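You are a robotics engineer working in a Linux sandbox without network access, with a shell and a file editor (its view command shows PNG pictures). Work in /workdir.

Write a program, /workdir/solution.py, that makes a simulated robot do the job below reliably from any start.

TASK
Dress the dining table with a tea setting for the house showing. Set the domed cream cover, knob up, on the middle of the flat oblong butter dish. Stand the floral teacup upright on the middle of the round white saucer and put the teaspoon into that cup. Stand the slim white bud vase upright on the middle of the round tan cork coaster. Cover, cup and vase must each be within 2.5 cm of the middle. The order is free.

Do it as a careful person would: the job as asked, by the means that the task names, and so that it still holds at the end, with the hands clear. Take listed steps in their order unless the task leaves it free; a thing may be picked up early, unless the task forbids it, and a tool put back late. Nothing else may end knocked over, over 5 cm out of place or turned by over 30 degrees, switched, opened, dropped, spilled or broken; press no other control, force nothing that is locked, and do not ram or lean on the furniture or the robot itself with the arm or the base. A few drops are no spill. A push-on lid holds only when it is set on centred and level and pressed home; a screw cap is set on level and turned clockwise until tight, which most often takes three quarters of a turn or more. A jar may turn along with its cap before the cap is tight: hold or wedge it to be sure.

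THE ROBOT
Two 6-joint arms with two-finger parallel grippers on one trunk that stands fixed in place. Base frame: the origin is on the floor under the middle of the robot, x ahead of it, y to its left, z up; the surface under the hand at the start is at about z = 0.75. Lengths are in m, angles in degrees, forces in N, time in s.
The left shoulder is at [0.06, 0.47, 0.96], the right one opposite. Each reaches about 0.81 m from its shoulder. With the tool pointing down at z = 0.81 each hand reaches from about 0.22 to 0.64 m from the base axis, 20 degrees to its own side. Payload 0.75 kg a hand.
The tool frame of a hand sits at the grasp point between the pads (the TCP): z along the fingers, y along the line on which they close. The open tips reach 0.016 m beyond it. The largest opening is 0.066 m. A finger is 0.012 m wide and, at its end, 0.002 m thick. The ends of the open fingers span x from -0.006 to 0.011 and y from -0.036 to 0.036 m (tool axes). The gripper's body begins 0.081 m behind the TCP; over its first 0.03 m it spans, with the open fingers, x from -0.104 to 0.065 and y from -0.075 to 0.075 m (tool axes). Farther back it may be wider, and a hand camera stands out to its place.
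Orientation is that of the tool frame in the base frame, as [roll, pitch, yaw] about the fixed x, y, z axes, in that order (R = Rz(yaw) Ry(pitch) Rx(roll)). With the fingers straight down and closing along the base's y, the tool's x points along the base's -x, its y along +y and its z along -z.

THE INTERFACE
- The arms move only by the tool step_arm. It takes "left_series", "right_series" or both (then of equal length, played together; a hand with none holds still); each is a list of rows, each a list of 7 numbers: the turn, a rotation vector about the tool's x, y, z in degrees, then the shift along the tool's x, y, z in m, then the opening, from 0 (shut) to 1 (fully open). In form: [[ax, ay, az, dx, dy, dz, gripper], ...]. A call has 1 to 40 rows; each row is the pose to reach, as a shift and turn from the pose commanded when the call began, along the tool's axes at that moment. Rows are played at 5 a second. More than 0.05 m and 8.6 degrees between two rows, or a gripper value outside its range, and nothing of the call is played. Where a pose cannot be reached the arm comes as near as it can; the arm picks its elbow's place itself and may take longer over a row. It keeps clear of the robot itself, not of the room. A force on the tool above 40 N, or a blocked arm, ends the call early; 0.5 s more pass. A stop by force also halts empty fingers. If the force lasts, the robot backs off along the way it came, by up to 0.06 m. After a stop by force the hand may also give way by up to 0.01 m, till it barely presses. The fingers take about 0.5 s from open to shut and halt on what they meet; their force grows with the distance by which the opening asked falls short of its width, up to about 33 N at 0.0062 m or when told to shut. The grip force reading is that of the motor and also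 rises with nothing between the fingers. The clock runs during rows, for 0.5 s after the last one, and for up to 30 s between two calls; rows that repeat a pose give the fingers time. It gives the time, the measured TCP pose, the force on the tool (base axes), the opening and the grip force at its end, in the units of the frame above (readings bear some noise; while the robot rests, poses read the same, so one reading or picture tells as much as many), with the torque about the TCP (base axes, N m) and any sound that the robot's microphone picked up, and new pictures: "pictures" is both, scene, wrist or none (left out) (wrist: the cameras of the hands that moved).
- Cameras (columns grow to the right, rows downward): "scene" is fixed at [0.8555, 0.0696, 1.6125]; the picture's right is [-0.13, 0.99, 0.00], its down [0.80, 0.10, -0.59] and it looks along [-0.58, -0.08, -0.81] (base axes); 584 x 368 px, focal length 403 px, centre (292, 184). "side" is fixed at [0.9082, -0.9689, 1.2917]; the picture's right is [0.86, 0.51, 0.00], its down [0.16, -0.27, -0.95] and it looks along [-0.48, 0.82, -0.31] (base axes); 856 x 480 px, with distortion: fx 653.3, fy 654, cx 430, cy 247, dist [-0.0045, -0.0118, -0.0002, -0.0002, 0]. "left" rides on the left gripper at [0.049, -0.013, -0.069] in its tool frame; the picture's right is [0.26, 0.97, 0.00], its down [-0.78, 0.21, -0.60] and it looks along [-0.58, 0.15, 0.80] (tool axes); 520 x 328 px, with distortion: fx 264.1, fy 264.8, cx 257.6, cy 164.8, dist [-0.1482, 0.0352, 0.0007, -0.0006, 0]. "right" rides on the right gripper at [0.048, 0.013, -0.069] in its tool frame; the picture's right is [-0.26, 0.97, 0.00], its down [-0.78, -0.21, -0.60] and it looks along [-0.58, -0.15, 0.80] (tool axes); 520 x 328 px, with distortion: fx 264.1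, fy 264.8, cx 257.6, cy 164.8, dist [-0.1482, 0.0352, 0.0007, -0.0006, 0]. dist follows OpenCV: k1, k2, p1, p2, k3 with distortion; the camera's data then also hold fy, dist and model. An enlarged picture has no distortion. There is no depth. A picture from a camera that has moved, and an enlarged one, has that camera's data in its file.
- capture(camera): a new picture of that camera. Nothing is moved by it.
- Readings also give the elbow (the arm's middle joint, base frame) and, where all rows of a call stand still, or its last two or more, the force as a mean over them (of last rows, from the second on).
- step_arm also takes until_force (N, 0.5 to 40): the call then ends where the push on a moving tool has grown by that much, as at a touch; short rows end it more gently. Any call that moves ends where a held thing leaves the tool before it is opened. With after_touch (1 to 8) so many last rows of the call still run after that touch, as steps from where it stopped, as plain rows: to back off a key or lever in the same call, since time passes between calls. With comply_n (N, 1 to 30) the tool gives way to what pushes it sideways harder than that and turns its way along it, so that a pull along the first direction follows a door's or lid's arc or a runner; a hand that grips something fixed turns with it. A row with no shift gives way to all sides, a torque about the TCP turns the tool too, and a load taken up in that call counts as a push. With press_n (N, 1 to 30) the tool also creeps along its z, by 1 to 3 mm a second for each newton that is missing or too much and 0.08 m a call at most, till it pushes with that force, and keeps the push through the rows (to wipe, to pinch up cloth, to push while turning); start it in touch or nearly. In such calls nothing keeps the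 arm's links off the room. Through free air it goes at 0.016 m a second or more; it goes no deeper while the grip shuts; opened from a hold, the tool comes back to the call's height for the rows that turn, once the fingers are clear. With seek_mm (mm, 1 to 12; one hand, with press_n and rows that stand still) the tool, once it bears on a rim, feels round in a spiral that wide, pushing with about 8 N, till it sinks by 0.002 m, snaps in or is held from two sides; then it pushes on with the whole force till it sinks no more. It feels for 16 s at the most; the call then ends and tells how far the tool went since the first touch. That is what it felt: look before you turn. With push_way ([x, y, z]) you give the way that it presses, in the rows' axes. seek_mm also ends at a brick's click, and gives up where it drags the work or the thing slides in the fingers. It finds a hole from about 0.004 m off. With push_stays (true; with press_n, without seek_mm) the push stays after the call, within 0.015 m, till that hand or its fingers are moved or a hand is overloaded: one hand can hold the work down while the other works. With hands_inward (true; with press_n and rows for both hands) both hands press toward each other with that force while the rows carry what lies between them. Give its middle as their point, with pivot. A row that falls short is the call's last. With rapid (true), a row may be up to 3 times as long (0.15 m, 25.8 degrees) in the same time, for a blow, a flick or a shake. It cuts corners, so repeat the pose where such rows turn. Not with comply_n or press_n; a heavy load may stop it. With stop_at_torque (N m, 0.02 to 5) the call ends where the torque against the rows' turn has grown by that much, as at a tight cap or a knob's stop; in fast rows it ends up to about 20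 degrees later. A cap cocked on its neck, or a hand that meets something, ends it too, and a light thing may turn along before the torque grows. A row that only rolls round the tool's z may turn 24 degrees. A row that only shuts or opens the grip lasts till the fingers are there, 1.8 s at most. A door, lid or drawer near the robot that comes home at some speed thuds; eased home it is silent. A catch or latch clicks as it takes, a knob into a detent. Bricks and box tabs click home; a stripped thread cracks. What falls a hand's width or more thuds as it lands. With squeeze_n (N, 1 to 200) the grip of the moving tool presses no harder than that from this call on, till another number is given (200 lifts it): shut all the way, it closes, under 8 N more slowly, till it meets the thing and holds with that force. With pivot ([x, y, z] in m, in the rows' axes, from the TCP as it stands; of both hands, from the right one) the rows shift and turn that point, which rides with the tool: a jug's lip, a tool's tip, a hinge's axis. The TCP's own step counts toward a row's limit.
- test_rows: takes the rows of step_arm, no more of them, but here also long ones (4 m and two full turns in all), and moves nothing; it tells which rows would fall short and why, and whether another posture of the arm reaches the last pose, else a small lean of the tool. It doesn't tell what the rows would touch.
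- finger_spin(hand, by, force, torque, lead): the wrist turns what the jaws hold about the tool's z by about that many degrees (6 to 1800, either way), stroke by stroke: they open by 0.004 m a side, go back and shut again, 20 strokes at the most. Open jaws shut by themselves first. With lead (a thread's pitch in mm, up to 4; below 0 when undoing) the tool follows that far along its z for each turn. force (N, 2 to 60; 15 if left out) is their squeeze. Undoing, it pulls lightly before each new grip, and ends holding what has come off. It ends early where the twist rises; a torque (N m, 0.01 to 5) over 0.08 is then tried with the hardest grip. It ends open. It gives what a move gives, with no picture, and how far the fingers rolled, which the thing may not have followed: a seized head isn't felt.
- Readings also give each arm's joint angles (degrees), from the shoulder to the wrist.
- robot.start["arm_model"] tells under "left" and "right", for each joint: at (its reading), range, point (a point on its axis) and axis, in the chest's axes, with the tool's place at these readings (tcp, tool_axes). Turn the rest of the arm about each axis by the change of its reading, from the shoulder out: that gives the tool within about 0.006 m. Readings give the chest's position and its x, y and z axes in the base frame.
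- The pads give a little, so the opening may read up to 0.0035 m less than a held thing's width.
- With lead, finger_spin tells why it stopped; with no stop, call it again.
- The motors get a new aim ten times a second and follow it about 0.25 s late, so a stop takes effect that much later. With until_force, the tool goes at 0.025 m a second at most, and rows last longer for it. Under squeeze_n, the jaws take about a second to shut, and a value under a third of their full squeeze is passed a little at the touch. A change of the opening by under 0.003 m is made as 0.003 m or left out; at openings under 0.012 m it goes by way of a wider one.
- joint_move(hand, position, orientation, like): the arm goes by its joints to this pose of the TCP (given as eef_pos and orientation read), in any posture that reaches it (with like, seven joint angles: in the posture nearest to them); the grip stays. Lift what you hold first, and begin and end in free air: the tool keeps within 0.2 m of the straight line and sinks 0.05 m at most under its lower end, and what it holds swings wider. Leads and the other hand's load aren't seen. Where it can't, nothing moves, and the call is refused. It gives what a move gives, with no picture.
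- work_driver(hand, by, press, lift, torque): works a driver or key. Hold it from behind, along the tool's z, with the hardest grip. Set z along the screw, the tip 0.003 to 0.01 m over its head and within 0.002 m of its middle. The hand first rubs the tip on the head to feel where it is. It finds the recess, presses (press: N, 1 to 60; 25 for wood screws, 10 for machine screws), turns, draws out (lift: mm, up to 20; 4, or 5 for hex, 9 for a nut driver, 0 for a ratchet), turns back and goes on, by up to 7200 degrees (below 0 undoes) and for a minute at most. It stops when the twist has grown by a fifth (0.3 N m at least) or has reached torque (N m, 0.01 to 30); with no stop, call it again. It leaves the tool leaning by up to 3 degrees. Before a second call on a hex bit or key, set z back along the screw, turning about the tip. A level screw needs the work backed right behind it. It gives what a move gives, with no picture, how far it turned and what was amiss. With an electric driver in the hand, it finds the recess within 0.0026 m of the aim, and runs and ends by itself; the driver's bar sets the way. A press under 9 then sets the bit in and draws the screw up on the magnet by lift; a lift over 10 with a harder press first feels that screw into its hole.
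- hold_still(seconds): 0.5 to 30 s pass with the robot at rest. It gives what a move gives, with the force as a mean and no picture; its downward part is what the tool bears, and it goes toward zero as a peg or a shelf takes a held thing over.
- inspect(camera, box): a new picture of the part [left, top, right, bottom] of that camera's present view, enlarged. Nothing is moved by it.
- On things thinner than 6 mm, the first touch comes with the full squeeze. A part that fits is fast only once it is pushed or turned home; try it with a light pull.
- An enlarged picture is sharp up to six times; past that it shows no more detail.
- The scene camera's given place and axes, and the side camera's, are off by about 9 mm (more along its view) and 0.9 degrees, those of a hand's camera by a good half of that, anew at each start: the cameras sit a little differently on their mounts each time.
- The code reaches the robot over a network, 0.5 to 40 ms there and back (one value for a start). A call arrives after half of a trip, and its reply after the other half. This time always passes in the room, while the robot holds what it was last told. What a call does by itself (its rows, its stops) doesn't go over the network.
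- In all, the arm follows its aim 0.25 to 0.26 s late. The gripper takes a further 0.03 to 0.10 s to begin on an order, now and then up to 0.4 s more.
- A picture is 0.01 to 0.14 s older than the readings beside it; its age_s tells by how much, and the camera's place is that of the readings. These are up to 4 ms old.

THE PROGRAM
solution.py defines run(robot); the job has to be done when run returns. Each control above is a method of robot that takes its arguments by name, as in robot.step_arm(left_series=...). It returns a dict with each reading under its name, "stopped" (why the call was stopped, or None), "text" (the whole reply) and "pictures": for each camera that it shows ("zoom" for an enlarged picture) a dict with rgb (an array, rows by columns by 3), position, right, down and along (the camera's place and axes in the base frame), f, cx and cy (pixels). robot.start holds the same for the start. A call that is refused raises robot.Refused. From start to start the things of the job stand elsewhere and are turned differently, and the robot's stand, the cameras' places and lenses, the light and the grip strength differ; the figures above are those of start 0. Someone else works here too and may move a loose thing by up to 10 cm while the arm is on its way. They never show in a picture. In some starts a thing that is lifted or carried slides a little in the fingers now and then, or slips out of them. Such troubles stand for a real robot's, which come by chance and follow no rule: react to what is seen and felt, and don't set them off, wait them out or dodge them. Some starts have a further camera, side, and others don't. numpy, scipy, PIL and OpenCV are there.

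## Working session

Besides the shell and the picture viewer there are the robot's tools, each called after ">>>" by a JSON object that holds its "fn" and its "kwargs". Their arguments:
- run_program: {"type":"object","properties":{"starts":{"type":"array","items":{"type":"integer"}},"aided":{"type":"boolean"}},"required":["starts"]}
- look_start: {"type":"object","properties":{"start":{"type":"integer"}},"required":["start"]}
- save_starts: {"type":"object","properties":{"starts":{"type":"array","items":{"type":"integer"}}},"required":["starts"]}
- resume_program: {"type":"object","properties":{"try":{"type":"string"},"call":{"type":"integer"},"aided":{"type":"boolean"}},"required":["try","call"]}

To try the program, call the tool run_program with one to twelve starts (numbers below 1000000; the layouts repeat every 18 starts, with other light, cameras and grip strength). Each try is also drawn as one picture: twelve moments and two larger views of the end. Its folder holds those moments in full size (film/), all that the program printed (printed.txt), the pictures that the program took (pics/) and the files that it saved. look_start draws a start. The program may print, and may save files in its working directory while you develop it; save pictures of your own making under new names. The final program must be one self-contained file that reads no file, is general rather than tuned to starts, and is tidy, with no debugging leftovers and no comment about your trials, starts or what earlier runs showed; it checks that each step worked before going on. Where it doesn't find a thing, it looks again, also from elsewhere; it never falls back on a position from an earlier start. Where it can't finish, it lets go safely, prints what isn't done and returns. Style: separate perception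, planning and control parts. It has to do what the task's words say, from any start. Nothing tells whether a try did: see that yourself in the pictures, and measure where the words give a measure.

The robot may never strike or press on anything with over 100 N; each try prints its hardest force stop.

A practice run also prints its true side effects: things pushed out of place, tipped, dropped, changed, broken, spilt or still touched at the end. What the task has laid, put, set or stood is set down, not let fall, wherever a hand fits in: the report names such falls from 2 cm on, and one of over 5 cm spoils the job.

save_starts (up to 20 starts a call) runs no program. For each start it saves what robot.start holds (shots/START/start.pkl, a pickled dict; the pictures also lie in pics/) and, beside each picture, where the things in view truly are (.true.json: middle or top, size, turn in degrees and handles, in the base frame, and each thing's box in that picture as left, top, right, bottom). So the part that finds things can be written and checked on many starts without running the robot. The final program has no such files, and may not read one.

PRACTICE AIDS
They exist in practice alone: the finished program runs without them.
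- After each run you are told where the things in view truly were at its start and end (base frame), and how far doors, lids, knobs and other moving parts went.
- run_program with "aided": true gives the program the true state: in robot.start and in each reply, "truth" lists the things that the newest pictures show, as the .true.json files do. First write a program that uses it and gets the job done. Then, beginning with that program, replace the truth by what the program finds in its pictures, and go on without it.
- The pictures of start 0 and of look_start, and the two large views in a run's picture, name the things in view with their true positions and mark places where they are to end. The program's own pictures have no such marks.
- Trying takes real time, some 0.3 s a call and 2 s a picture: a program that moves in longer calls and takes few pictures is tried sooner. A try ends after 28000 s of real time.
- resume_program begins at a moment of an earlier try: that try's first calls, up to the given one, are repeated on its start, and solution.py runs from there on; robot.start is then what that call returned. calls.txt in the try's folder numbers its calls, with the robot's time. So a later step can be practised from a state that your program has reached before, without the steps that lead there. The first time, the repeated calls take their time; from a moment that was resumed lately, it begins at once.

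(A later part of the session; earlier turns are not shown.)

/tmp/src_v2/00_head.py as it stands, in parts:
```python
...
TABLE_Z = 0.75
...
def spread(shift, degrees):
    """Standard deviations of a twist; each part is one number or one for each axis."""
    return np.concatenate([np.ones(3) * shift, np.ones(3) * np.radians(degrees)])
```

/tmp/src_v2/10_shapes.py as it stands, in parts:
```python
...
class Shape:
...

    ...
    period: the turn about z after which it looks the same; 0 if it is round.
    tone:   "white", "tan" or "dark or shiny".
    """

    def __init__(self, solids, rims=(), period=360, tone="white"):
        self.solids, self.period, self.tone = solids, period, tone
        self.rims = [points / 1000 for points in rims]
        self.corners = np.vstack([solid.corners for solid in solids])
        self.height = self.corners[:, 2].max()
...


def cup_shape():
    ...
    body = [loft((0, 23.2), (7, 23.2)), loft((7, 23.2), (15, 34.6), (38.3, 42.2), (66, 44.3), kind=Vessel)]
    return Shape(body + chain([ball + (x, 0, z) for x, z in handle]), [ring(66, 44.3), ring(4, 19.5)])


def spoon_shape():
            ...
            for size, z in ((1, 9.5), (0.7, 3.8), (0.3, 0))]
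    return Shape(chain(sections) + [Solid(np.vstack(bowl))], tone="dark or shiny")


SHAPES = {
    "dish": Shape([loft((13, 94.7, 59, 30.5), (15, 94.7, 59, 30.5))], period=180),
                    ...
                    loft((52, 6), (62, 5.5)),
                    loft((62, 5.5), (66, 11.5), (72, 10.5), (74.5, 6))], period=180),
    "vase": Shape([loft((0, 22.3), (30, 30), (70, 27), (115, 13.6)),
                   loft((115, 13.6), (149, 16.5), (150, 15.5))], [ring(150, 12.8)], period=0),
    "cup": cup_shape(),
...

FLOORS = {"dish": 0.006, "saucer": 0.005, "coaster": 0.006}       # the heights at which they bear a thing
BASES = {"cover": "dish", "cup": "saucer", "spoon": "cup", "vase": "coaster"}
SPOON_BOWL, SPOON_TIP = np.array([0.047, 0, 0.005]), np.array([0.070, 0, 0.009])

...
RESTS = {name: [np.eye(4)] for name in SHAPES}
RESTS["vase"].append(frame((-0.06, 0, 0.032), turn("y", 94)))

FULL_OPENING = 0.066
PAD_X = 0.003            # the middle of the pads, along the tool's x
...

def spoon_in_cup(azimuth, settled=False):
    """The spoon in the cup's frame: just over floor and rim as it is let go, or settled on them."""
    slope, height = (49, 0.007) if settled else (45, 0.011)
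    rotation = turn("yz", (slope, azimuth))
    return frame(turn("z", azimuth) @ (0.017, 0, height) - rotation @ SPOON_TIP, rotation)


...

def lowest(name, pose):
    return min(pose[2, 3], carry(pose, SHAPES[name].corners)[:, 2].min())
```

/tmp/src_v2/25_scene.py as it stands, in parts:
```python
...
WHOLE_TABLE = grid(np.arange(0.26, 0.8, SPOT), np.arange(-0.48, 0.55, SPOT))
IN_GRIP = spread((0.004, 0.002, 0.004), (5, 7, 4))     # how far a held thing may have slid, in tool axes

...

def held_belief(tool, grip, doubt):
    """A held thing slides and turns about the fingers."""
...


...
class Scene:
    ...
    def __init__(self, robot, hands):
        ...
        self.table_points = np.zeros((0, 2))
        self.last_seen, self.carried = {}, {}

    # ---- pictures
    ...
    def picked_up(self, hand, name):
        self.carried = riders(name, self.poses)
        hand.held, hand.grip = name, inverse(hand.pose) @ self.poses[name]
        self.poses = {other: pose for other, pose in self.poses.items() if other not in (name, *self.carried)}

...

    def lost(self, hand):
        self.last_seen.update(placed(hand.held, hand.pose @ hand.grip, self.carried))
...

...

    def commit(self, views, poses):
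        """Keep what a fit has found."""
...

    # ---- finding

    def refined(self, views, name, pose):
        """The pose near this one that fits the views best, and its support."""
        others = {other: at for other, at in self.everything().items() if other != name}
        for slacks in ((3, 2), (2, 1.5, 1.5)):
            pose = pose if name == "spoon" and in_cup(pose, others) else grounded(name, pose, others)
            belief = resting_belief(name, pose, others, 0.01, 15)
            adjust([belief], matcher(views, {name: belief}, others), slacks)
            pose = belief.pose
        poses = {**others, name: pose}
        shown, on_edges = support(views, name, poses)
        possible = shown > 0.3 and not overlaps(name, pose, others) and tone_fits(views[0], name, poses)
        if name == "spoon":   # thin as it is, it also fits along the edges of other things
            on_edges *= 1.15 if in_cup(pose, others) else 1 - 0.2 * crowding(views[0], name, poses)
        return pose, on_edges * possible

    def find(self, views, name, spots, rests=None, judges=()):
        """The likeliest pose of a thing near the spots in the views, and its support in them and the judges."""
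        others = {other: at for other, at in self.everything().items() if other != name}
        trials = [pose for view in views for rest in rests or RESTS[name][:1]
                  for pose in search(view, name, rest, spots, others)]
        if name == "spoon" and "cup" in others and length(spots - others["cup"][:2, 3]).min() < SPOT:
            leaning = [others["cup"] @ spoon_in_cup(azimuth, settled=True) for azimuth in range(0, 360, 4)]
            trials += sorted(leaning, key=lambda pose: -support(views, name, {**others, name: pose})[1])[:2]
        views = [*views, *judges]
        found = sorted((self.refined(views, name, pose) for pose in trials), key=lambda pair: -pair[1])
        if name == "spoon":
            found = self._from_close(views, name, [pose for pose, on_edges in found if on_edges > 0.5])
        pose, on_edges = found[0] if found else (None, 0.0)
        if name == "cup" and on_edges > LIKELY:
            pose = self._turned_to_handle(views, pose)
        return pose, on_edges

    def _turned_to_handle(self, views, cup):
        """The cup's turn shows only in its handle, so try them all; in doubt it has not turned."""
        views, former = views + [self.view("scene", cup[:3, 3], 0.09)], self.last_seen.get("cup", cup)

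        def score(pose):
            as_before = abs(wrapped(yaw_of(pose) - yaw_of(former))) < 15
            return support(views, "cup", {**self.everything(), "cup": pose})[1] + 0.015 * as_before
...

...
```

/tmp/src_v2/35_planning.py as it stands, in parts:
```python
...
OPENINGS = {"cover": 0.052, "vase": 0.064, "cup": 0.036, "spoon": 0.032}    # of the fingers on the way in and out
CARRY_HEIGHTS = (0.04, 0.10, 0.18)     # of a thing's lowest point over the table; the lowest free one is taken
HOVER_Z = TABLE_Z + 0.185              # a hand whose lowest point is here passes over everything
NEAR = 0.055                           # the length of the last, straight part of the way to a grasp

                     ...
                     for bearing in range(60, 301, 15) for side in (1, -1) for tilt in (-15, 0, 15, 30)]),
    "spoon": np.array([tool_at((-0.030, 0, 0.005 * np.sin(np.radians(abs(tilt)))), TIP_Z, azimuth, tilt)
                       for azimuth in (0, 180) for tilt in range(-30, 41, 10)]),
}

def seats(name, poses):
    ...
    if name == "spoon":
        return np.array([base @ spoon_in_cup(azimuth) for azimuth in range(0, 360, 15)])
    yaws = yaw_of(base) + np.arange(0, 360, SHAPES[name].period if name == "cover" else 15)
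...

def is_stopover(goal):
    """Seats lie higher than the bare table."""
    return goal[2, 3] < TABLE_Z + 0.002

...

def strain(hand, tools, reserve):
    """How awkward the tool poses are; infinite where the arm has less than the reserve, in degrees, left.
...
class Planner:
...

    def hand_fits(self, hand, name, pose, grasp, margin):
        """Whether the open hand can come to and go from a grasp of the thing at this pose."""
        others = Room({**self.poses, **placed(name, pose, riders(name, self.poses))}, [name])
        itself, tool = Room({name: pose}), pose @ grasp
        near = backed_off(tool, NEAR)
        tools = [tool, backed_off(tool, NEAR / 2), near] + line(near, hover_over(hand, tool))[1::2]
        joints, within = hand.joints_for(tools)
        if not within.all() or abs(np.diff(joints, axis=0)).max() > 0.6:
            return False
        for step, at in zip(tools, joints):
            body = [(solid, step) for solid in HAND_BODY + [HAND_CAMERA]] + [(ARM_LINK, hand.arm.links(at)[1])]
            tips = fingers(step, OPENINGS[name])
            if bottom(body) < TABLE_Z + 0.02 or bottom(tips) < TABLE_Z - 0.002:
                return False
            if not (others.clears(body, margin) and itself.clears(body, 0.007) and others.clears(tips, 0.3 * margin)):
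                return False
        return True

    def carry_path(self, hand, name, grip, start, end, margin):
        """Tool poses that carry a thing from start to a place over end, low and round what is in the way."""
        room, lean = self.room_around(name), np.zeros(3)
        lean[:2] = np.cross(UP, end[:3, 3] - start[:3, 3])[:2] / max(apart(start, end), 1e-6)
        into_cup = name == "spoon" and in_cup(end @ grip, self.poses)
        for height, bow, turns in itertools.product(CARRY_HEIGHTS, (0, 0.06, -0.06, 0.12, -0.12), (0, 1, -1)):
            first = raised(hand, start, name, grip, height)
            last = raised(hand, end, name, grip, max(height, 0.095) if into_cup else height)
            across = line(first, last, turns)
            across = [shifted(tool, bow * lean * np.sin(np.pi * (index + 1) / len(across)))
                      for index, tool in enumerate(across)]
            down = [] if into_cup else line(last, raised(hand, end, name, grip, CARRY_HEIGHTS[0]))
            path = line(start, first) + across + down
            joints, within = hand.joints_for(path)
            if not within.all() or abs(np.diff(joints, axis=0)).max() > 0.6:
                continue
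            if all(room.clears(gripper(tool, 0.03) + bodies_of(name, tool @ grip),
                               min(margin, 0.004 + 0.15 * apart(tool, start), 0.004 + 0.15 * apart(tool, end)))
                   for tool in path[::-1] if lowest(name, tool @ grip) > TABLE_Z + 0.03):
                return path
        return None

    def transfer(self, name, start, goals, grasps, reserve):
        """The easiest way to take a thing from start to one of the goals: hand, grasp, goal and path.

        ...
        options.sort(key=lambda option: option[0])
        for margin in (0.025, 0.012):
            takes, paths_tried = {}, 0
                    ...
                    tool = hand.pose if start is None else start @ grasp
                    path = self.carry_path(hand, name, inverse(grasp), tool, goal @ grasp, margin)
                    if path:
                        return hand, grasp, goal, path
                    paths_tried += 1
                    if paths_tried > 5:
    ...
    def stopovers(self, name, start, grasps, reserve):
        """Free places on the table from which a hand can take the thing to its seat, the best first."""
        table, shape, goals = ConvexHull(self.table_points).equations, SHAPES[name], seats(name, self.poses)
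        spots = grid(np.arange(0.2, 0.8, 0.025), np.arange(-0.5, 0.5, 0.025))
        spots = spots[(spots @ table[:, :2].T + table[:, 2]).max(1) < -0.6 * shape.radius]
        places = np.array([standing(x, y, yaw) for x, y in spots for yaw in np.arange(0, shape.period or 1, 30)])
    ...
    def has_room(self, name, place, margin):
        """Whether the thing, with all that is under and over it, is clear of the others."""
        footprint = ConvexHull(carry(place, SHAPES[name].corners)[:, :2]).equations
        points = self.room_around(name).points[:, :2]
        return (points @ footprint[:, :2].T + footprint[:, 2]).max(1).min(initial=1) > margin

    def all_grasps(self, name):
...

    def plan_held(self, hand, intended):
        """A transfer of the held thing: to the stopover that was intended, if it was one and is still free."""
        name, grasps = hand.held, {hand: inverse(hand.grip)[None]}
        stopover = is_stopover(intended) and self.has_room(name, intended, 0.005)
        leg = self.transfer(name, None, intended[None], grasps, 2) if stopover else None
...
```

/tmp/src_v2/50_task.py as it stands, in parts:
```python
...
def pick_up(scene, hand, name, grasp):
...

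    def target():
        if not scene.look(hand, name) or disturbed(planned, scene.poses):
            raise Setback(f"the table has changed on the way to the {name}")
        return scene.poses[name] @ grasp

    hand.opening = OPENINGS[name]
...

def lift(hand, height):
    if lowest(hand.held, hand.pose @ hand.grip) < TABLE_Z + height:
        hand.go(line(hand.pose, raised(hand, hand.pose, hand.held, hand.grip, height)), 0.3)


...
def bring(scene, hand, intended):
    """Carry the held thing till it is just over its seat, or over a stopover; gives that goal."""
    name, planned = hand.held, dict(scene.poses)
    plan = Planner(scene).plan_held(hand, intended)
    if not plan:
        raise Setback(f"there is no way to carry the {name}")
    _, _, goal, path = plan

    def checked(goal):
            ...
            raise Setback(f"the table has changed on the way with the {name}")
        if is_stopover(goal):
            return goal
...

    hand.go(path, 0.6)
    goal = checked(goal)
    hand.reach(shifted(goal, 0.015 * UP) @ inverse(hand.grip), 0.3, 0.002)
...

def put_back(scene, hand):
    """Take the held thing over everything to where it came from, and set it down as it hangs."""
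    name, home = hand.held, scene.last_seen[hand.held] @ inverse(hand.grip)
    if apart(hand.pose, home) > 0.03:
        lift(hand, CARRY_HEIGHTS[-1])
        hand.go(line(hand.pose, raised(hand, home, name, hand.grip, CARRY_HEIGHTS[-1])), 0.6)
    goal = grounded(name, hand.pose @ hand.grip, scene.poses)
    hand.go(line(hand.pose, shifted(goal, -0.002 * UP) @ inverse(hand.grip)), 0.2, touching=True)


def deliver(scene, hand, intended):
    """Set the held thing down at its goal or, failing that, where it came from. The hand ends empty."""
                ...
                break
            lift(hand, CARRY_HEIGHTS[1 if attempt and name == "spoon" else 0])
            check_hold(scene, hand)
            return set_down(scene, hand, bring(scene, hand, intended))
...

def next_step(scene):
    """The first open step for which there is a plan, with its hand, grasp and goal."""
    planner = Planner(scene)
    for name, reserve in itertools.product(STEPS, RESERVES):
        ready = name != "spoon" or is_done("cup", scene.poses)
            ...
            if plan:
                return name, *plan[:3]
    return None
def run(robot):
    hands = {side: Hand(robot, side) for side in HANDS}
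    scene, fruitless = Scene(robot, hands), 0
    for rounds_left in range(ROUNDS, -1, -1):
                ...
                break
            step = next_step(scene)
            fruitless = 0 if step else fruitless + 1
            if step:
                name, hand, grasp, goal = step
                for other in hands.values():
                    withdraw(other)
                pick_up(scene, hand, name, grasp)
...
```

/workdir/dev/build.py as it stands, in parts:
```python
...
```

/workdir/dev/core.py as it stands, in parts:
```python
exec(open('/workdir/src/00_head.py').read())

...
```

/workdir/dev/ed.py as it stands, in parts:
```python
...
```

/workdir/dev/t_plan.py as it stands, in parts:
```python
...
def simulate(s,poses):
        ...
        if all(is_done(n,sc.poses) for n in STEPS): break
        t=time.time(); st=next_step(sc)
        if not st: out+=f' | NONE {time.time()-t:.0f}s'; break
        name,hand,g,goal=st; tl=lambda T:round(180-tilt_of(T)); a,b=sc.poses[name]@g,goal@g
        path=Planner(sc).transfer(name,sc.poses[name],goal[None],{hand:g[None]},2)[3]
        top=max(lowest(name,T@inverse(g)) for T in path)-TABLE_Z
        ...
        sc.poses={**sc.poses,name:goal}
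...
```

```bash
cd /workdir && python3 - <<'E'
import sys; sys.path.insert(0,'dev')
from ed import sub
# ---------------- geometry
sub('src/00_head.py','''    return np.concatenate([np.ones(3) * shift, np.ones(3) * np.radians(degrees)])
def grid''','''    return np.concatenate([np.ones(3) * shift, np.ones(3) * np.radians(degrees)])


def inset(points, corners):
    """How far the points lie inside the convex hull of the corners, seen from above."""
    sides = ConvexHull(corners[:, :2]).equations
    return -(points[..., :2] @ sides[:, :2].T + sides[:, 2]).max(-1)


def grid''')
# ---------------- shapes
sub('src/10_shapes.py','''    tone:   "white", "tan" or "dark or shiny".
    """

    def __init__(self, solids, rims=(), period=360, tone="white"):
        self.solids, self.period, self.tone = solids, period, tone
''','''    tone:   "white", "tan" or "dark or shiny".
    weight: its centre of mass.
    """

    def __init__(self, solids, rims=(), period=360, tone="white", weight=(0, 0, 0)):
        self.solids, self.period, self.tone, self.weight = solids, period, tone, np.divide(weight, 1000)
''')
sub('src/10_shapes.py','''[ring(66, 44.3), ring(4, 19.5)])''','''[ring(66, 44.3), ring(4, 19.5)],
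                 weight=(4, 0, 30))''')
sub('src/10_shapes.py','''tone="dark or shiny")


SHAPES''','''tone="dark or shiny", weight=(22, 0, 7))


SHAPES''')
sub('src/10_shapes.py','''(74.5, 6))], period=180),''','''(74.5, 6))], period=180, weight=(0, 0, 32)),''')
sub('src/10_shapes.py','''[ring(150, 12.8)], period=0),''','''[ring(150, 12.8)], period=0, weight=(0, 0, 58)),''')
sub('src/10_shapes.py','''FLOORS = {"dish": 0.006, "saucer": 0.005, "coaster": 0.006}       # the heights at which they bear a thing
''','''FLOORS = {"dish": 0.006, "saucer": 0.005, "coaster": 0.006}       # the heights at which they bear a thing
BRIMS = {"dish": 0.013, "saucer": 0.036, "coaster": 0.001}        # the widths of the slopes around these floors
''')
sub('src/10_shapes.py','''RESTS["vase"].append(frame((-0.06, 0, 0.032), turn("y", 94)))
''','''RESTS["vase"].append(frame((-0.06, 0, 0.032), turn("y", 94)))
RESTS["spoon"].append(frame((0, 0, 0.015), turn("xy", (180, 4.3))))
''')
sub('src/10_shapes.py','''def spoon_in_cup(azimuth, settled=False):
    """The spoon in the cup's frame: just over floor and rim as it is let go, or settled on them."""
    slope, height = (49, 0.007) if settled else (45, 0.011)
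    rotation = turn("yz", (slope, azimuth))
    return frame(turn("z", azimuth) @ (0.017, 0, height) - rotation @ SPOON_TIP, rotation)
''','''def spoon_in_cup(azimuth, roll, leaning=False):
    """The spoon in the cup's frame: just over floor and rim as it is let go, or leaning on them."""
    slope, height = (49, 0.007) if leaning else (45, 0.011)
    rotation = turn("xyz", (roll, slope, azimuth))
    return frame(turn("z", azimuth) @ (0.017, 0, height) - rotation @ SPOON_TIP, rotation)
''')
sub('src/10_shapes.py','''def lowest(name, pose):
    return min(pose[2, 3], carry(pose, SHAPES[name].corners)[:, 2].min())''','''def lowest(name, pose):
    return carry(pose, SHAPES[name].corners)[:, 2].min()


def floor_under(points, poses):
    """The height of the table, or of a flat thing on it, under each point."""
    heights = np.full(len(points), TABLE_Z)
    for name in FLOORS:
        if name in poses and length(points[:, :2] - poses[name][:2, 3]).min() < SHAPES[name].radius:
            depth = inset(points, carry(poses[name], SHAPES[name].corners))
            heights += (depth > 0) * np.interp(depth, (0, BRIMS[name]), (SHAPES[name].height, FLOORS[name]))
    return heights''')
E
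grep -n "grounded\|levelled\|lowest(" src/*.py | cut -c1-170
```

```text
src/10_shapes.py:181:def lowest(name, pose):
src/25_scene.py:18:def grounded(name, pose, poses):
src/25_scene.py:22:    return shifted(pose, (TABLE_Z + max(floors, default=0) - lowest(name, pose)) * UP)
src/25_scene.py:35:def levelled(name, pose, poses):
src/25_scene.py:37:    return grounded(name, standing(*pose[:2, 3], yaw_of(pose)), poses) if tilt_of(pose) < 4 else pose
src/25_scene.py:141:        beliefs = {name: resting_belief(name, levelled(name, pose, self.poses), self.poses, shift, 3)
src/25_scene.py:172:            pose = pose if name == "spoon" and in_cup(pose, others) else grounded(name, pose, others)
src/35_planning.py:79:    return within_reach(hand, shifted(tool, (TABLE_Z + height - lowest(name, tool @ grip)) * UP))
src/35_planning.py:152:                   for tool in path[::-1] if lowest(name, tool @ grip) > TABLE_Z + 0.03):
src/50_task.py:74:    if lowest(hand.held, hand.pose @ hand.grip) < TABLE_Z + height:
src/50_task.py:127:    goal = grounded(name, hand.pose @ hand.grip, scene.poses)Traceback (most recent call last):
  File "<stdin>", line 4, in <module>
  File "/workdir/dev/ed.py", line 2, in sub
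    f='/workdir/'+f; s=open(f).read(); assert a in s,(f,a); open(f,'w').write(s.replace(a,b,count))
                                              ^^^^^^
AssertionError: ('/workdir/src/00_head.py', '    return np.concatenate([np.ones(3) * shift, np.ones(3) * np.radians(degrees)])\ndef grid')
```

```bash
cd /workdir && tail -5 src/00_head.py; echo ------; head -14 src/10_shapes.py
```

```text
def spread(shift, degrees):
    """Standard deviations of a twist; each part is one number or one for each axis."""
    return np.concatenate([np.ones(3) * shift, np.ones(3) * np.radians(degrees)])
------
def grid(*ranges):
    return np.array(list(itertools.product(*ranges)), float)


def around(reach, step):
    """Evenly spaced numbers from -reach to reach, with zero among them."""
    count = int(round(reach / step))
    return np.arange(-count, count + 1) * step


# ======================================================================================
# Models of the things and of the robot (sizes in mm)
# ======================================================================================
```

```bash
cd /workdir && python3 - <<'E'
import sys; sys.path.insert(0,'dev')
from ed import sub
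s=open('src/10_shapes.py').read(); i=s.index('# =====')
open('src/00_head.py','a').write('''

def inset(points, corners):
    """How far the points lie inside the convex hull of the corners, seen from above."""
    sides = ConvexHull(corners[:, :2]).equations
    return -(points[..., :2] @ sides[:, :2].T + sides[:, 2]).max(-1)


'''+s[:i].rstrip()+'\n')
open('src/10_shapes.py','w').write(s[i:])
sub('src/10_shapes.py','''    tone:   "white", "tan" or "dark or shiny".
    """

    def __init__(self, solids, rims=(), period=360, tone="white"):
        self.solids, self.period, self.tone = solids, period, tone
''','''    tone:   "white", "tan" or "dark or shiny".
    weight: its centre of mass.
    """

    def __init__(self, solids, rims=(), period=360, tone="white", weight=(0, 0, 0)):
        self.solids, self.period, self.tone, self.weight = solids, period, tone, np.divide(weight, 1000)
''')
sub('src/10_shapes.py','''[ring(66, 44.3), ring(4, 19.5)])''','''[ring(66, 44.3), ring(4, 19.5)],
                 weight=(4, 0, 30))''')
sub('src/10_shapes.py','''tone="dark or shiny")


SHAPES''','''tone="dark or shiny", weight=(22, 0, 7))


SHAPES''')
sub('src/10_shapes.py','''(74.5, 6))], period=180),''','''(74.5, 6))], period=180, weight=(0, 0, 32)),''')
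sub('src/10_shapes.py','''[ring(150, 12.8)], period=0),''','''[ring(150, 12.8)], period=0, weight=(0, 0, 58)),''')
sub('src/10_shapes.py','''FLOORS = {"dish": 0.006, "saucer": 0.005, "coaster": 0.006}       # the heights at which they bear a thing
''','''FLOORS = {"dish": 0.006, "saucer": 0.005, "coaster": 0.006}       # the heights at which they bear a thing
BRIMS = {"dish": 0.013, "saucer": 0.036, "coaster": 0.001}        # the widths of the slopes around these floors
''')
sub('src/10_shapes.py','''RESTS["vase"].append(frame((-0.06, 0, 0.032), turn("y", 94)))
''','''RESTS["vase"].append(frame((-0.06, 0, 0.032), turn("y", 94)))
RESTS["spoon"].append(frame((0, 0, 0.015), turn("xy", (180, 4.3))))
''')
sub('src/10_shapes.py','''def spoon_in_cup(azimuth, settled=False):
    """The spoon in the cup's frame: just over floor and rim as it is let go, or settled on them."""
    slope, height = (49, 0.007) if settled else (45, 0.011)
    rotation = turn("yz", (slope, azimuth))
    return frame(turn("z", azimuth) @ (0.017, 0, height) - rotation @ SPOON_TIP, rotation)
''','''def spoon_in_cup(azimuth, roll, leaning=False):
    """The spoon in the cup's frame: just over floor and rim as it is let go, or leaning on them."""
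    slope, height = (49, 0.007) if leaning else (45, 0.011)
    rotation = turn("xyz", (roll, slope, azimuth))
    return frame(turn("z", azimuth) @ (0.017, 0, height) - rotation @ SPOON_TIP, rotation)
''')
sub('src/10_shapes.py','''def lowest(name, pose):
    return min(pose[2, 3], carry(pose, SHAPES[name].corners)[:, 2].min())''','''def lowest(name, pose):
    return carry(pose, SHAPES[name].corners)[:, 2].min()


def floor_under(points, poses):
    """The height of the table, or of a flat thing on it, under each point."""
    heights = np.full(len(points), TABLE_Z)
    for name in FLOORS:
        if name in poses and length(points[:, :2] - poses[name][:2, 3]).min() < SHAPES[name].radius:
            depth = inset(points, carry(poses[name], SHAPES[name].corners))
            heights += (depth > 0) * np.interp(depth, (0, BRIMS[name]), (SHAPES[name].height, FLOORS[name]))
    return heights''')

# ---------------- scene
s=open('src/25_scene.py').read()
a=s.index('def grounded'); b=s.index('def held_belief')
s=s[:a]+'''def rest_of(name, pose):
    """The pose as it would be on the bare table, if it is near one of the ways in which the thing rests."""
    for rest in RESTS[name]:
        place = pose @ inverse(rest)
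        if tilt_of(place) < 25:
            return standing(*place[:2, 3], yaw_of(place)) @ rest
    return pose


def settled(name, pose, poses):
    """The pose in which a thing comes to rest from this one, tipped by the flat things that it lies on."""
    if name == "spoon" and in_cup(pose, poses):
        return pose
    shape, pose = SHAPES[name], rest_of(name, pose)
    if name in FLOORS:
        return pose
    points, centre = carry(pose, np.vstack([shape.corners, shape.skin])), carry(pose, shape.weight)
    points = points[points[:, 2] < points[:, 2].min() + 0.025]
    floors = floor_under(points, poses)
    slopes = SLOPES if floors.max() > TABLE_Z else np.zeros((1, 2))
    drops = (points[:, 2] - floors + slopes @ (points - centre)[:, :2].T).min(1)
    best = (drops - 0.002 * length(slopes)).argmax()
    tipped = nudged(frame(centre), [0, 0, -drops[best], slopes[best, 1], -slopes[best, 0], 0])
    return tipped @ frame(-centre) @ pose


def angle_between(pose, other):
    return np.degrees(length(difference(pose, other)[3:]))


def resting_belief(name, pose, poses, shift, yaw):
    """A thing that stands on the bare table is level; one on a flat thing less so, any other even less."""
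    if name == "spoon" and in_cup(pose, poses):
        return Belief(pose, spread(0.004, 5))
    propped = name not in FLOORS and any(
        base in poses and apart(pose, poses[base]) < SHAPES[base].radius + SHAPES[name].inner for base in FLOORS)
    height, tilt = (0.0015, 3) if tilt_of(pose) > 1 else (0.001, 1.5) if propped else (1e-4, 0.01)
    return Belief(pose, spread((shift, shift, height), (tilt, tilt, yaw)))


def levelled(name, pose, poses):
    """A thing that seems to lie nearly as it should is taken to do so."""
    expected = settled(name, pose, poses)
    return expected if angle_between(pose, expected) < 4 else pose


'''+s[b:]
s=s.replace('''IN_GRIP = spread(''','''SLOPES = grid(around(0.3, 0.02), around(0.3, 0.02))
IN_GRIP = spread(''')
a=s.index('    # ---- finding')
s=s[:a]+'''    # ---- finding

    def others(self, name):
        return {other: pose for other, pose in self.everything().items() if other != name}

    def credence(self, views, name, pose):
        """The support for a thing at a pose, less for what speaks against that pose."""
        others = self.others(name)
        poses = {**others, name: pose}
        shown, on_edges = support(views, name, poses)
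        if shown < 0.3 or overlaps(name, pose, others) or not tone_fits(views[0], name, poses):
            return 0.0
        if name == "spoon":   # thin as it is, it also fits along the edges of other things
            on_edges *= 1.15 if in_cup(pose, others) else 1 - 0.2 * crowding(views[0], name, poses)
        return on_edges * 0.88 ** sum(apart(pose, refuted) < 0.03 for refuted in self.refuted[name])

    def refined(self, views, name, pose):
        """The pose near this one that fits the views best, and its credence."""
        others = self.others(name)
        for slacks in ((3, 2), (2, 1.5, 1.5)):
            belief = resting_belief(name, settled(name, pose, others), others, 0.01, 15)
            adjust([belief], matcher(views, {name: belief}, others), slacks)
            pose = belief.pose
        return pose, self.credence(views, name, pose)

    def trials(self, view, name, spots, rests):
        """Poses at which the view may show the thing, on the table or on what else is there."""
        others, poses = self.others(name), []
        for pose in [pose for rest in rests for pose in search(view, name, rest, spots, others)]:
            sight = view.pose[:3, 3] - pose[:3, 3]
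            rise = difference(settled(name, pose, others), pose)[2]
            poses.append(shifted(pose, rise * sight / max(sight[2], 0.1)))
        if name == "spoon" and "cup" in others and length(spots - others["cup"][:2, 3]).min() < SPOT:
            leaning = [others["cup"] @ spoon_in_cup(azimuth, roll, leaning=True)
                       for azimuth in range(0, 360, 4) for roll in (0, 180)]
            poses.append(max(leaning, key=lambda pose: evidence(view, name, {**others, name: pose})[1]))
        return poses

    def find(self, views, name, spots, rests, judges=()):
        """The likeliest pose of a thing near the spots in the views, and its credence in them and the judges."""
        trials = [pose for view in views for pose in self.trials(view, name, spots, rests)]
        views = [*views, *judges]
        found = sorted((self.refined(views, name, pose) for pose in trials), key=lambda pair: -pair[1])
        if name == "spoon":
            found = self._from_close(views, name, [pose for pose, credence in found if credence > 0.45])
        pose, credence = found[0] if found else (None, 0.0)
        if name == "cup" and credence > LIKELY:
            pose = self._turned_to_handle(views, pose)
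        return pose, credence

    def _turned_to_handle(self, views, cup):
        """The cup's turn shows only in its handle, so try them all; in doubt it has not turned."""
        views, former = views + [self.view("scene", cup[:3, 3], 0.09)], self.last_seen.get("cup", cup)

        def score(pose):
            as_before = abs(wrapped(yaw_of(pose) - yaw_of(former))) < 15
            return support(views, "cup", {**self.everything(), "cup": pose})[1] + 0.015 * as_before
        cup = self.refined(views, "cup", cup)[0]
        return max((cup @ frame(rotation=turn("z", yaw)) for yaw in range(0, 360, 10)), key=score)

    def _from_close(self, views, name, poses):
        """Judge the poses at the first few places again, with an enlarged picture of each place."""
        found, places = [], []
        for pose in poses:
            if len(places) < 4 and all(apart(pose, place) > 0.02 for place in places):
                places.append(pose)
                closer = views + [self.view("scene", pose[:3, 3], 0.09)]
                found += [self.refined(closer, name, near) for near in poses if apart(near, pose) <= 0.02]
                if max(credence for _, credence in found) > SURE:
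                    break
        return sorted(found, key=lambda pair: -pair[1])

    def follow(self, views, watched, poses, least):
        """Search again for things that the views don't show where they were; tells whether that changed any.

        A watched thing is searched for at any doubt, another only if it has clearly gone. One that has less
        than the least support, and is not found nearby either, counts as missing.
        """
        changed = False
        for name in [name for name in SHAPES if name in self.poses and (name in watched or name != "spoon")]:
            shown, on_edges = support(views, name, poses)
            if shown > 0.35 and on_edges < (SURE if name in watched else 0.5):
                pose, better = self.find(views, name, spots_near(self.poses[name]), self.rests(name))
                if better > max(LIKELY, on_edges + 0.1):
                    self.poses[name], changed = pose, True
                elif on_edges < least:
                    del self.poses[name]
                    changed = True
        return changed

    def rests(self, name):
        """A thing that the robot has not yet handled is expected the right way up."""
        return RESTS[name] if name in self.handled else RESTS[name][:1]

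    def look(self, hand, subject, point=None):
        """Look with a hand's camera and the scene camera; tells whether the subject is where it is believed."""
        views = [self.view("scene", point), self.view(hand.side)]
        poses = self.fit(views)
        if self.follow(views, [BASES[subject] if hand.held else subject], poses, 0.4):
            poses = self.fit(views)
        if hand.held and evidence(views[1], subject, poses)[1] < SURE:
            before = support(views, subject, poses)[1]
            poses = self.register(views, grip_doubt=3 * IN_GRIP)
            if support(views, subject, poses)[1] < before + 0.03:
                poses = self.register(views)
        self.commit(views, poses)
        if subject not in poses:
            return False
        shown, on_edges = support(views, subject, poses)
        return shown > 0.1 and on_edges > 0.5

    def survey(self):
        """With the hands out of the way, check every thing and search for those that are missing."""
        known, views = set(self.poses), []
        for camera in ("scene", "left", "right"):
            views.append(self.view(camera))
            self.align(views[-1])
            if not self.poses:   # landmarks for the hand cameras
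                for name in list(SHAPES)[:-1]:
                    self.recover(views, name, thorough=False)
            self.poses = self.register(views, 0.02)
        self.follow(views, known, self.poses, 0.5)
        if "side" in self.fixed and known and len(self.poses) < len(SHAPES):
            views.append(self.view("side"))
            self.align(views[-1])
        for name in SHAPES:
            if name not in self.poses or (name not in known and self.credence(views, name, self.poses[name]) < SURE):
                self.recover(views, name, thorough=True)
        self.commit(views, self.register(views, 0.02))
        footprints = [carry(pose, 0.8 * SHAPES[name].corners)[:, :2] for name, pose in self.poses.items()]
        self.table_points = np.vstack([self.table_points] + footprints)

    def recover(self, views, name, thorough):
        """Search for a thing: near where it was, then anywhere and, if thorough, in enlarged pictures of all."""
        def enlarged(place, rests):
            tile = self.view("scene", (*place[:2, 3], TABLE_Z), 0.17)
            return self.find([tile], name, spots_near(place), rests, views)

        def searches():
            if name in self.poses:
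                yield self.refined(views, name, self.poses.pop(name))
            if name in self.last_seen:
                yield self.find(views, name, spots_near(self.last_seen[name]), RESTS[name])
                yield enlarged(self.last_seen[name], RESTS[name])
            yield self.find(views[:3], name, WHOLE_TABLE, self.rests(name), views[3:])
            if thorough and best[1] < (SURE + LIKELY) / 2:
                for x, y in grid((0.33, 0.57), (-0.12, 0.12, -0.36, 0.36)):
                    yield enlarged(standing(x, y), RESTS[name])
        best = (None, 0.0)
        for found in searches():
            best = max(best, found, key=lambda pair: pair[1])
            if best[1] > SURE:
                break
        if best[1] > LIKELY:
            self.poses[name] = best[0]
'''
s=s.replace('''        self.last_seen, self.carried = {}, {}
''','''        self.last_seen, self.carried, self.handled = {}, {}, set()
        self.refuted = {name: [] for name in SHAPES}      # poses at which a close look did not find the thing
''')
s=s.replace('''        self.carried = riders(name, self.poses)
''','''        self.carried = riders(name, self.poses)
        self.handled |= {name, *self.carried}
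''')
s=s.replace('''    def commit(self, views, poses):''','''    def fit(self, views):
        for view in views:
            self.align(view)
        return self.register(views)

    def commit(self, views, poses):''')
open('src/25_scene.py','w').write(s)

# ---------------- planning
s=open('src/35_planning.py').read()
s=s.replace('''CARRY_HEIGHTS = (0.04, 0.10, 0.18)     # of a thing's lowest point over the table; the lowest free one is taken
''','''# Things are carried low, so that one that slips comes to no harm, yet so that it would drop clear of the fingers.
CARRY_HEIGHTS = {"cover": 0.025, "vase": 0.04, "cup": 0.03, "spoon": 0.02}  # of the lowest point over the table
RISES = (0, 0.012, 0.025, 0.045, 0.075, 0.11, 0.15)                         # by which they may pass over others
OVER_CUP = 0.095
''')
s=s.replace('''    "spoon": np.array([tool_at((-0.030, 0, 0.005 * np.sin(np.radians(abs(tilt)))), TIP_Z, azimuth, tilt)
                       for azimuth in (0, 180) for tilt in range(-30, 41, 10)]),
''','''    "spoon": np.array([face @ tool_at((-0.030, 0, 0.005 * np.sin(np.radians(abs(tilt)))), TIP_Z, azimuth, tilt)
                       for face in (np.eye(4), frame((0, 0, 0.011), turn("x", 180)))
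                       for azimuth in (0, 180) for tilt in range(-30, 41, 10)]),
''')
s=s.replace('''spoon_in_cup(azimuth) for azimuth in range(0, 360, 15)])''','''spoon_in_cup(azimuth, roll) for azimuth in range(0, 360, 15) for roll in (0, 180)])''')
a=s.index('    def hand_fits'); b=s.index('    def transfer')
s=s[:a]+'''    def hand_fits(self, hand, name, pose, grasp, margin):
        """Whether the open hand can come to and go from a grasp of the thing at this pose."""
        others = Room({**self.poses, **placed(name, pose, riders(name, self.poses))}, [name, *FLOORS])
        itself, tool = Room({name: pose}), pose @ grasp
        near = backed_off(tool, NEAR)
        tools = [tool, backed_off(tool, NEAR / 2), near] + line(near, hover_over(hand, tool))[1::2]
        joints, within = hand.joints_for(tools)
        if not within.all() or abs(np.diff(joints, axis=0)).max() > 0.6:
            return False
        ends = np.vstack([carry(tool @ finger, FINGER_TIP.skin) for finger in finger_poses(OPENINGS[name] + 0.006)])
        if (ends[:, 2] - floor_under(ends, self.poses)).min() < -0.004:
            return False
        for step, at in zip(tools, joints):
            body = [(solid, step) for solid in HAND_BODY + [HAND_CAMERA]] + [(ARM_LINK, hand.arm.links(at)[1])]
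            if not (bottom(body) > TABLE_Z + 0.025 and others.clears(body, margin) and itself.clears(body, 0.007)
                    and others.clears(fingers(step, OPENINGS[name]), 0.3 * margin)):
                return False
        return True

    def free_height(self, hand, name, grip, tool, room, margin):
        """The least height at which the hand can hold the thing over this place."""
        for height in least_height(name, tool @ grip, self.poses) + np.array(RISES):
            there = raised(hand, tool, name, grip, height)
            if room.clears(bodies_of(name, there @ grip) + gripper(there, 0.03), margin):
                return height
        return np.inf

    def carry_paths(self, hand, name, grip, start, end, margin):
        """Paths of the tool that carry a thing from start to just over end, rising only where they must."""
        def reachable(tools):
            joints, within = hand.joints_for(tools)
            return within.all() and abs(np.diff(joints, axis=0)).max() < 0.6

        room = self.room_around(name)
        sideways = np.cross(UP, end[:3, 3] - start[:3, 3]) / max(apart(start, end), 1e-6)
        for bow, turns in itertools.product((0, 0.05, -0.05, 0.1, -0.1), (0, 1, -1)):
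            course = [start] + line(start, end, turns)
            steps = np.arange(len(course))
            course = [shifted(tool, bow * sideways * np.sin(np.pi * step / steps[-1]))
                      for step, tool in zip(steps, course)]
            if not reachable([raised(hand, tool, name, grip, 0.06) for tool in course]):
                continue
            needs = np.array([self.free_height(hand, name, grip, tool, room,
                                               min(margin, 0.004 + 0.15 * min(apart(tool, start), apart(tool, end))))
                              for tool in course])
            needs[-1] = max(needs[-1], lowest(name, end @ grip) - TABLE_Z + 0.025)
            if np.isfinite(needs).all():
                heights = (needs - 0.015 * np.maximum(abs(steps[:, None] - steps) - 1, 0)).max(1)
                path = [raised(hand, tool, name, grip, height) for tool, height in zip(course, heights)]
                path = line(start, path[0]) + path[1:]
                if reachable(path):
                    yield path

    def risk(self, name, poses):
        """What a slip may do on the way through the poses: more from high up, onto a dish or near the table's edge."""
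        total = 0.0
        for pose in poses:
            corners = carry(pose, SHAPES[name].corners)
            total += corners[:, 2].min() - TABLE_Z + 2 * (floor_under(corners, self.poses).max() - TABLE_Z)
            total += max(0.0, 0.05 - inset(carry(pose, SHAPES[name].weight), self.table_points))
        return total

    def safest_path(self, hand, goal):
        """The path with the least risk on which the hand takes what it holds to just over the goal."""
        for margin in MARGINS:
            paths = list(self.carry_paths(hand, hand.held, hand.grip, hand.pose, goal @ inverse(hand.grip), margin))
            if paths:
                return min(paths, key=lambda path: self.risk(hand.held, path @ hand.grip))
        return None

'''+s[b:]
s=s.replace('''"""The easiest way to take a thing from start to one of the goals: hand, grasp, goal and path.''','''"""The easiest way to take a thing from start to one of the goals: hand, grasp and goal.''')
s=s.replace('''                    path = self.carry_path(hand, name, inverse(grasp), tool, goal @ grasp, margin)
                    if path:
                        return hand, grasp, goal, path
''','''                    if any(self.carry_paths(hand, name, inverse(grasp), tool, goal @ grasp, margin)):
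                        return hand, grasp, goal
''')
s=s.replace('for margin in (0.025, 0.012):','for margin in MARGINS:')
s=s.replace('''NEAR = 0.055 ''','''MARGINS = (0.025, 0.012)               # kept from other things; the first that gives a plan is taken
NEAR = 0.055 ''')
s=s.replace('''def strain(hand''','''def least_height(name, pose, poses):
    """The height at which a thing is carried here if nothing is in its way; a spoon comes out of the cup."""
    over_cup = name == "spoon" and "cup" in poses and length((carry(pose, SPOON_BOWL) - poses["cup"][:3, 3])[:2]) < 0.04
    return OVER_CUP if over_cup else CARRY_HEIGHTS[name]


def strain(hand''')
s=s.replace('''        table, shape, goals = ConvexHull(self.table_points).equations, SHAPES[name], seats(name, self.poses)
''','''        shape, goals = SHAPES[name], seats(name, self.poses)
''')
s=s.replace('''spots[(spots @ table[:, :2].T + table[:, 2]).max(1) < -0.6 * shape.radius]''','''spots[inset(spots, self.table_points) > 0.6 * shape.radius]''')
s=s.replace('''        footprint = ConvexHull(carry(place, SHAPES[name].corners)[:, :2]).equations
        points = self.room_around(name).points[:, :2]
        return (points @ footprint[:, :2].T + footprint[:, 2]).max(1).min(initial=1) > margin
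''','''        return (inset(self.room_around(name).points, carry(place, SHAPES[name].corners)) < -margin).all()
''')
open('src/35_planning.py','w').write(s)
E
grep -n "yaws\|places = " src/35_planning.py
```

```text
45:    yaws = yaw_of(base) + np.arange(0, 360, SHAPES[name].period if name == "cover" else 15)
47:                     for yaw in yaws])
231:        places = np.array([standing(x, y, yaw) for x, y in spots for yaw in np.arange(0, shape.period or 1, 30)])
232:        places = places.reshape(-1, 4, 4)
```

```bash
cd /workdir && python3 - <<'E'
import sys; sys.path.insert(0,'dev')
from ed import sub
f='src/35_planning.py'
sub(f,'''def is_stopover(goal):
    """Seats lie higher than the bare table."""
    return goal[2, 3] < TABLE_Z + 0.002''','''def is_stopover(name, goal):
    """Seats lie higher than the bare table."""
    return lowest(name, goal) < TABLE_Z + 0.003''')
sub(f,'stopover = is_stopover(intended)','stopover = is_stopover(name, intended)')
sub(f,'''        places = np.array([standing(x, y, yaw) for x, y in spots for yaw in np.arange(0, shape.period or 1, 30)])
        places = places.reshape(-1, 4, 4)
''','''        places = np.reshape([standing(x, y, yaw) @ rest for x, y in spots for yaw in range(0, shape.period or 1, 30)
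                             for rest in RESTS[name][:2 if name == "spoon" else 1]], (-1, 4, 4))
''')
f='src/50_task.py'
sub(f,'''    def target():
        if not scene.look(hand, name) or disturbed(planned, scene.poses):
            raise''','''    def target():
        if not scene.look(hand, name):
            scene.refute(name)
        if disturbed(planned, scene.poses):
            raise''')
sub('src/25_scene.py','''    def lost(self, hand):''','''    def refute(self, name):
        self.refuted[name].append(self.poses.pop(name, self.last_seen[name]))

    def lost(self, hand):''')
sub(f,'''def lift(hand, height):
    if lowest(hand.held, hand.pose @ hand.grip) < TABLE_Z + height:
        hand.go(line(hand.pose, raised(hand, hand.pose, hand.held, hand.grip, height)), 0.3)
''','''def lift(scene, hand):
    name, pose = hand.held, hand.pose @ hand.grip
    height = least_height(name, pose, scene.poses)
    height += floor_under(carry(pose, SHAPES[name].corners), scene.poses).max() - TABLE_Z
    if lowest(name, pose) < TABLE_Z + height - 0.005:
        hand.go(line(hand.pose, raised(hand, hand.pose, name, hand.grip, height)), 0.3)
''')
sub(f,'''    name, planned = hand.held, dict(scene.poses)
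    plan = Planner(scene).plan_held(hand, intended)
    if not plan:
        raise Setback(f"there is no way to carry the {name}")
    _, _, goal, path = plan
''','''    name, planned, planner = hand.held, dict(scene.poses), Planner(scene)
    goal = planner.goal_of_held(hand, intended)
    if goal is None:
        raise Setback(f"there is no way to carry the {name}")
''')
sub(f,'if is_stopover(goal):','if is_stopover(name, goal):')
sub(f,'    hand.go(path, 0.6)\n','    hand.go(planner.safest_path(hand, goal), 0.6)\n')
s=open(f).read()
a=s.index('def put_back'); b=s.index('def deliver')
s=s[:a]+'''def put_back(scene, hand):
    """Take the held thing to where it came from, and set it down as it hangs."""
    name = hand.held
    hand.go(Planner(scene).safest_path(hand, scene.last_seen[name]), 0.6)
    corners = carry(hand.pose @ hand.grip, SHAPES[name].corners)
    drop = (corners[:, 2] - floor_under(corners, scene.poses)).min() + 0.002
    hand.go(line(hand.pose, shifted(hand.pose, -drop * UP)), 0.2, touching=True)


'''+s[b:]
s=s.replace('''            lift(hand, CARRY_HEIGHTS[1 if attempt and name == "spoon" else 0])
''','''            lift(scene, hand)
''')
s=s.replace('''def next_step(scene):
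    """The first open step for which there is a plan, with its hand, grasp and goal."""
    planner = Planner(scene)
    for name, reserve in itertools.product(STEPS, RESERVES):''','''def next_step(scene, tries):
    """The first open step for which there is a plan, with its hand, grasp and goal; one often tried comes last."""
    planner = Planner(scene)
    for name, reserve in itertools.product(sorted(STEPS, key=lambda name: tries[name] // 3), RESERVES):''')
s=s.replace('return name, *plan[:3]','return name, *plan')
s=s.replace('scene, fruitless = Scene(robot, hands), 0','scene, tries, fruitless = Scene(robot, hands), dict.fromkeys(STEPS, 0), 0')
s=s.replace('step = next_step(scene)','step = next_step(scene, tries)')
s=s.replace('''                name, hand, grasp, goal = step
''','''                name, hand, grasp, goal = step
                tries[name] += 1
''')
open(f,'w').write(s)
f='src/35_planning.py'
s=open(f).read()
a=s.index('    def plan_held')
s=s[:a]+'''    def goal_of_held(self, hand, intended):
        """Where the held thing is to go: to the stopover that was intended, if it was one and is still free."""
        name, grasps = hand.held, {hand: inverse(hand.grip)[None]}
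        stopover = is_stopover(name, intended) and self.has_room(name, intended, 0.005)
        leg = self.transfer(name, None, intended[None], grasps, 2) if stopover else None
        leg = leg or self.plan(name, None, grasps, 2)
        return leg[2] if leg else None
'''
s=s.replace('''        """The path with the least risk on which the hand takes what it holds to just over the goal."""
        for margin in MARGINS:
            paths = list(self.carry_paths(hand, hand.held, hand.grip, hand.pose, goal @ inverse(hand.grip), margin))
            if paths:
                return min(paths, key=lambda path: self.risk(hand.held, path @ hand.grip))
        return None
''','''        """The path with the least risk that takes the held thing to just over the goal, else one over everything."""
        name, grip, end = hand.held, hand.grip, goal @ inverse(hand.grip)
        for margin in MARGINS:
            paths = list(self.carry_paths(hand, name, grip, hand.pose, end, margin))
            if paths:
                return min(paths, key=lambda path: self.risk(name, path @ grip))
        first, last = (raised(hand, tool, name, grip, HOVER_Z - TABLE_Z) for tool in (hand.pose, end))
        return line(hand.pose, first) + line(first, last)
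''')
open(f,'w').write(s)
# dev tools
sub('dev/x_debug.py','''top {max(T[2,3] for T in r[3]):.2f} q''','q')
sub('dev/x_debug.py','''; Planner.plan_held=_wrap(Planner.plan_held,_show)''','''
Planner.safest_path=_wrap(Planner.safest_path,lambda r,s,h,g:'heights '+' '.join('%d'%round((lowest(h.held,T@h.grip)-TABLE_Z)*100) for T in r))''')
s=open('dev/t_plan.py').read()
s=s.replace('next_step(sc)','next_step(sc,dict.fromkeys(STEPS,0))').replace('is_stopover(goal)','is_stopover(name,goal)')
s=s.replace('''path=Planner(sc).transfer(name,sc.poses[name],goal[None],{hand:g[None]},2)[3]''','''t1=time.time(); j=hand.joints; hand.joints=hand.joints_for(a)[0]; keep=dict(sc.poses); sc.picked_up(hand,name); path=Planner(sc).safest_path(hand,goal); hand.held=None; sc.poses=keep; hand.joints=j; t2=time.time()''')
s=s.replace('''top=max(lowest(name,T@inverse(g)) for T in path)-TABLE_Z''','''hs=[lowest(name,T@inverse(g))-TABLE_Z for T in path]; top=max(hs)''')
s=s.replace('''h{top*100:.0f}"''','''h{np.mean(hs)*100:.0f}/{top*100:.0f} n{len(path)}"''')
open('dev/t_plan.py','w').write(s)
E
python3 dev/build.py x_debug; cd dev; export OMP_NUM_THREADS=1; (python3 t_plan.py 0 9 > /tmp/p0.txt 2>&1 &  python3 t_plan.py 9 18 > /tmp/p1.txt 2>&1; wait); cat /tmp/p0.txt /tmp/p1.txt
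```

```text
 0 | cov l t40/40 b34 h4/5 n18 | cup l t10/10 b55 h3/4 n15 | spo l t30/15 b36 h6/9 n14 | vas r t0/0 b44 h4/4 n14
 1 | cov l t30/30 b35 h3/5 n17 | cup l t10/10 b53 h3/4 n19 | spo r t0/45 b51 h5/9 n15 | vas r t30/30 b55 h4/4 n18
 2 | cov l t30/30 b57 h2/3 n13 via[0.5  0.03] | cov r t30/30 b41 h3/4 n16 | cup l t10/10 b57 h3/4 n16 | spo r t10/35 b58 h5/10 n20 | vas r t0/0 b50 h4/4 n14
 3 | cov l t30/30 b45 h3/4 n19 | cup l t10/10 b55 h3/4 n15 | spo l t20/25 b42 h6/10 n13 | vas r t0/0 b59 h4/4 n18
 4 | cov l t40/40 b42 h4/5 n16 | cup l t10/10 b63 h3/4 n15 | spo r t0/45 b32 h5/9 n15 | vas r t0/0 b37 h4/4 n18
 5 | cov l t0/0 b32 h2/3 n13 via[0.47 0.1 ] | cov r t40/40 b35 h3/4 n16 | cup l t10/10 b56 h3/4 n16 | spo r t20/25 b41 h6/9 n16 | vas r t0/0 b59 h4/4 n17
 6 | cov l t30/30 b45 h4/5 n22 via[0.4 0. ] | cov r t30/30 b38 h3/4 n18 | cup l t10/10 b36 h3/3 n14 via[0.4  0.03] | cup r t10/10 b49 h3/4 n15 | spo r t10/35 b45 h5/9 n13 | vas r t15/15 b48 h4/4 n15
 7 | cov l t15/15 b50 h2/3 n13 via[0.5  0.08] | cov r t40/40 b32 h3/4 n13 | cup l t10/10 b49 h3/4 n14 | spo r t10/35 b53 h6/10 n15 | vas r t15/15 b56 h4/4 n13
 8 | cov l t0/0 b51 h2/3 n14 via[0.45 0.1 ] | cov r t40/40 b43 h3/4 n18 | cup l t10/10 b52 h3/4 n20 | spo r t10/35 b33 h6/9 n13 | vas r t15/15 b56 h4/4 n15
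 9 | cov l t50/50 b32 h3/4 n16 | cup l t10/10 b45 h3/6 n15 | spo r t10/35 b49 h5/9 n29 | vas r t15/15 b41 h4/4 n13
10 | cov l t40/40 b42 h3/4 n17 | cup l t10/10 b49 h3/4 n16 | spo r t10/35 b32 h5/10 n17 | vas r t30/30 b52 h4/4 n18
11 | cov l t50/50 b36 h4/5 n23 | cup l t10/10 b54 h3/4 n17 | spo r t0/45 b53 h6/9 n20 | vas r t0/0 b65 h4/4 n12
12 | cov l t30/30 b49 h3/4 n16 | cup l t10/10 b81 h3/4 n21 | spo l t0/45 b47 h5/9 n23 | vas r t30/30 b36 h4/4 n17
13 | cov l t50/50 b27 h4/5 n25 | cup l t10/10 b50 h3/4 n15 | spo r t0/45 b43 h5/10 n28 | vas r t0/0 b40 h4/4 n11
14 | cov l t30/30 b49 h4/5 n18 | cup l t10/10 b51 h3/4 n13 | spo l t20/25 b43 h7/10 n13 | vas r t15/15 b41 h4/4 n15
15 | cov l t50/50 b32 h3/5 n24 | cup l t10/10 b33 h3/4 n14 | spo l t0/45 b42 h6/9 n17 | vas r t15/15 b52 h4/4 n15
16 | cov l t30/30 b40 h4/5 n21 | cup l t10/10 b53 h3/4 n23 | spo l t20/25 b46 h7/10 n13 | vas r t0/0 b54 h4/4 n14
17 | cov l t30/30 b56 h3/4 n20 via[0.45 0.08] | cov r t40/40 b44 h3/4 n14 | cup l t10/10 b47 h3/4 n24 | spo r t0/45 b35 h5/10 n24 | vas r t45/45 b43 h4/4 n27
```

```bash
cd /workdir && cat > dev/x_drop.py <<'E'
# ---------------------------------------------------------------- own drops, to practise recovery (dev only)
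_DROPS={'spoon':3,'vase':2,'cup':1,'cover':1}; _D={'left':None}; ROUNDS=26
_picked=Scene.picked_up
def _pu(self,hand,name):
    _picked(self,hand,name)
    if 'rng' not in _D: _D['rng']=np.random.default_rng(int(abs(hand.pose[0,3])*1e7))
    _D['left']=int(_D['rng'].integers(12,50 if name=='spoon' else 40)) if _DROPS[name] else None
Scene.picked_up=_pu
_play0=Hand._play
def _pl(self,aims,**o):
    if not self.held or o or _D['left'] is None: return _play0(self,aims,**o)
    if _D['left']>=len(aims): _D['left']-=len(aims); return _play0(self,aims,**o)
    k=max(1,_D['left']); _D['left']=None; _DROPS[self.held]-=1
    aims=list(aims[:k+2]); tools=[self.arm.tool(a) for a in aims]; tools+=[tools[-1]]*2; steps=[inverse(self.command)@t for t in tools]
    rows=[[*Rotation.from_matrix(s[:3,:3]).as_rotvec(degrees=True),*s[:3,3],(0.0 if i<k else OPENINGS[self.held]/FULL_OPENING)] for i,s in enumerate(steps)]
    reply=self.robot.step_arm(**{self.side+'_series':np.array(rows[-40:]).tolist()}); self._read(reply); self.command=tools[-1]
    _S['busy']=[]; _p('DROPPED',self.held,'from',round(lowest(self.held,self.pose@self.grip)-TABLE_Z,3),(self.pose@self.grip)[:3,3]*1e3)
    raise Setback('own drop of the '+self.held)
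Hand._play=_pl
def _sh(self):
    if self.held and _D['left'] is None and self.width>OPENINGS[self.held]-0.004: self.width=0.0; self.opening=OPENINGS[self.held]; return
    _shut0(self)
_shut0=Hand.shut; Hand.shut=_sh
E
python3 dev/build.py x_debug x_drop
```

```text
(no output)
```

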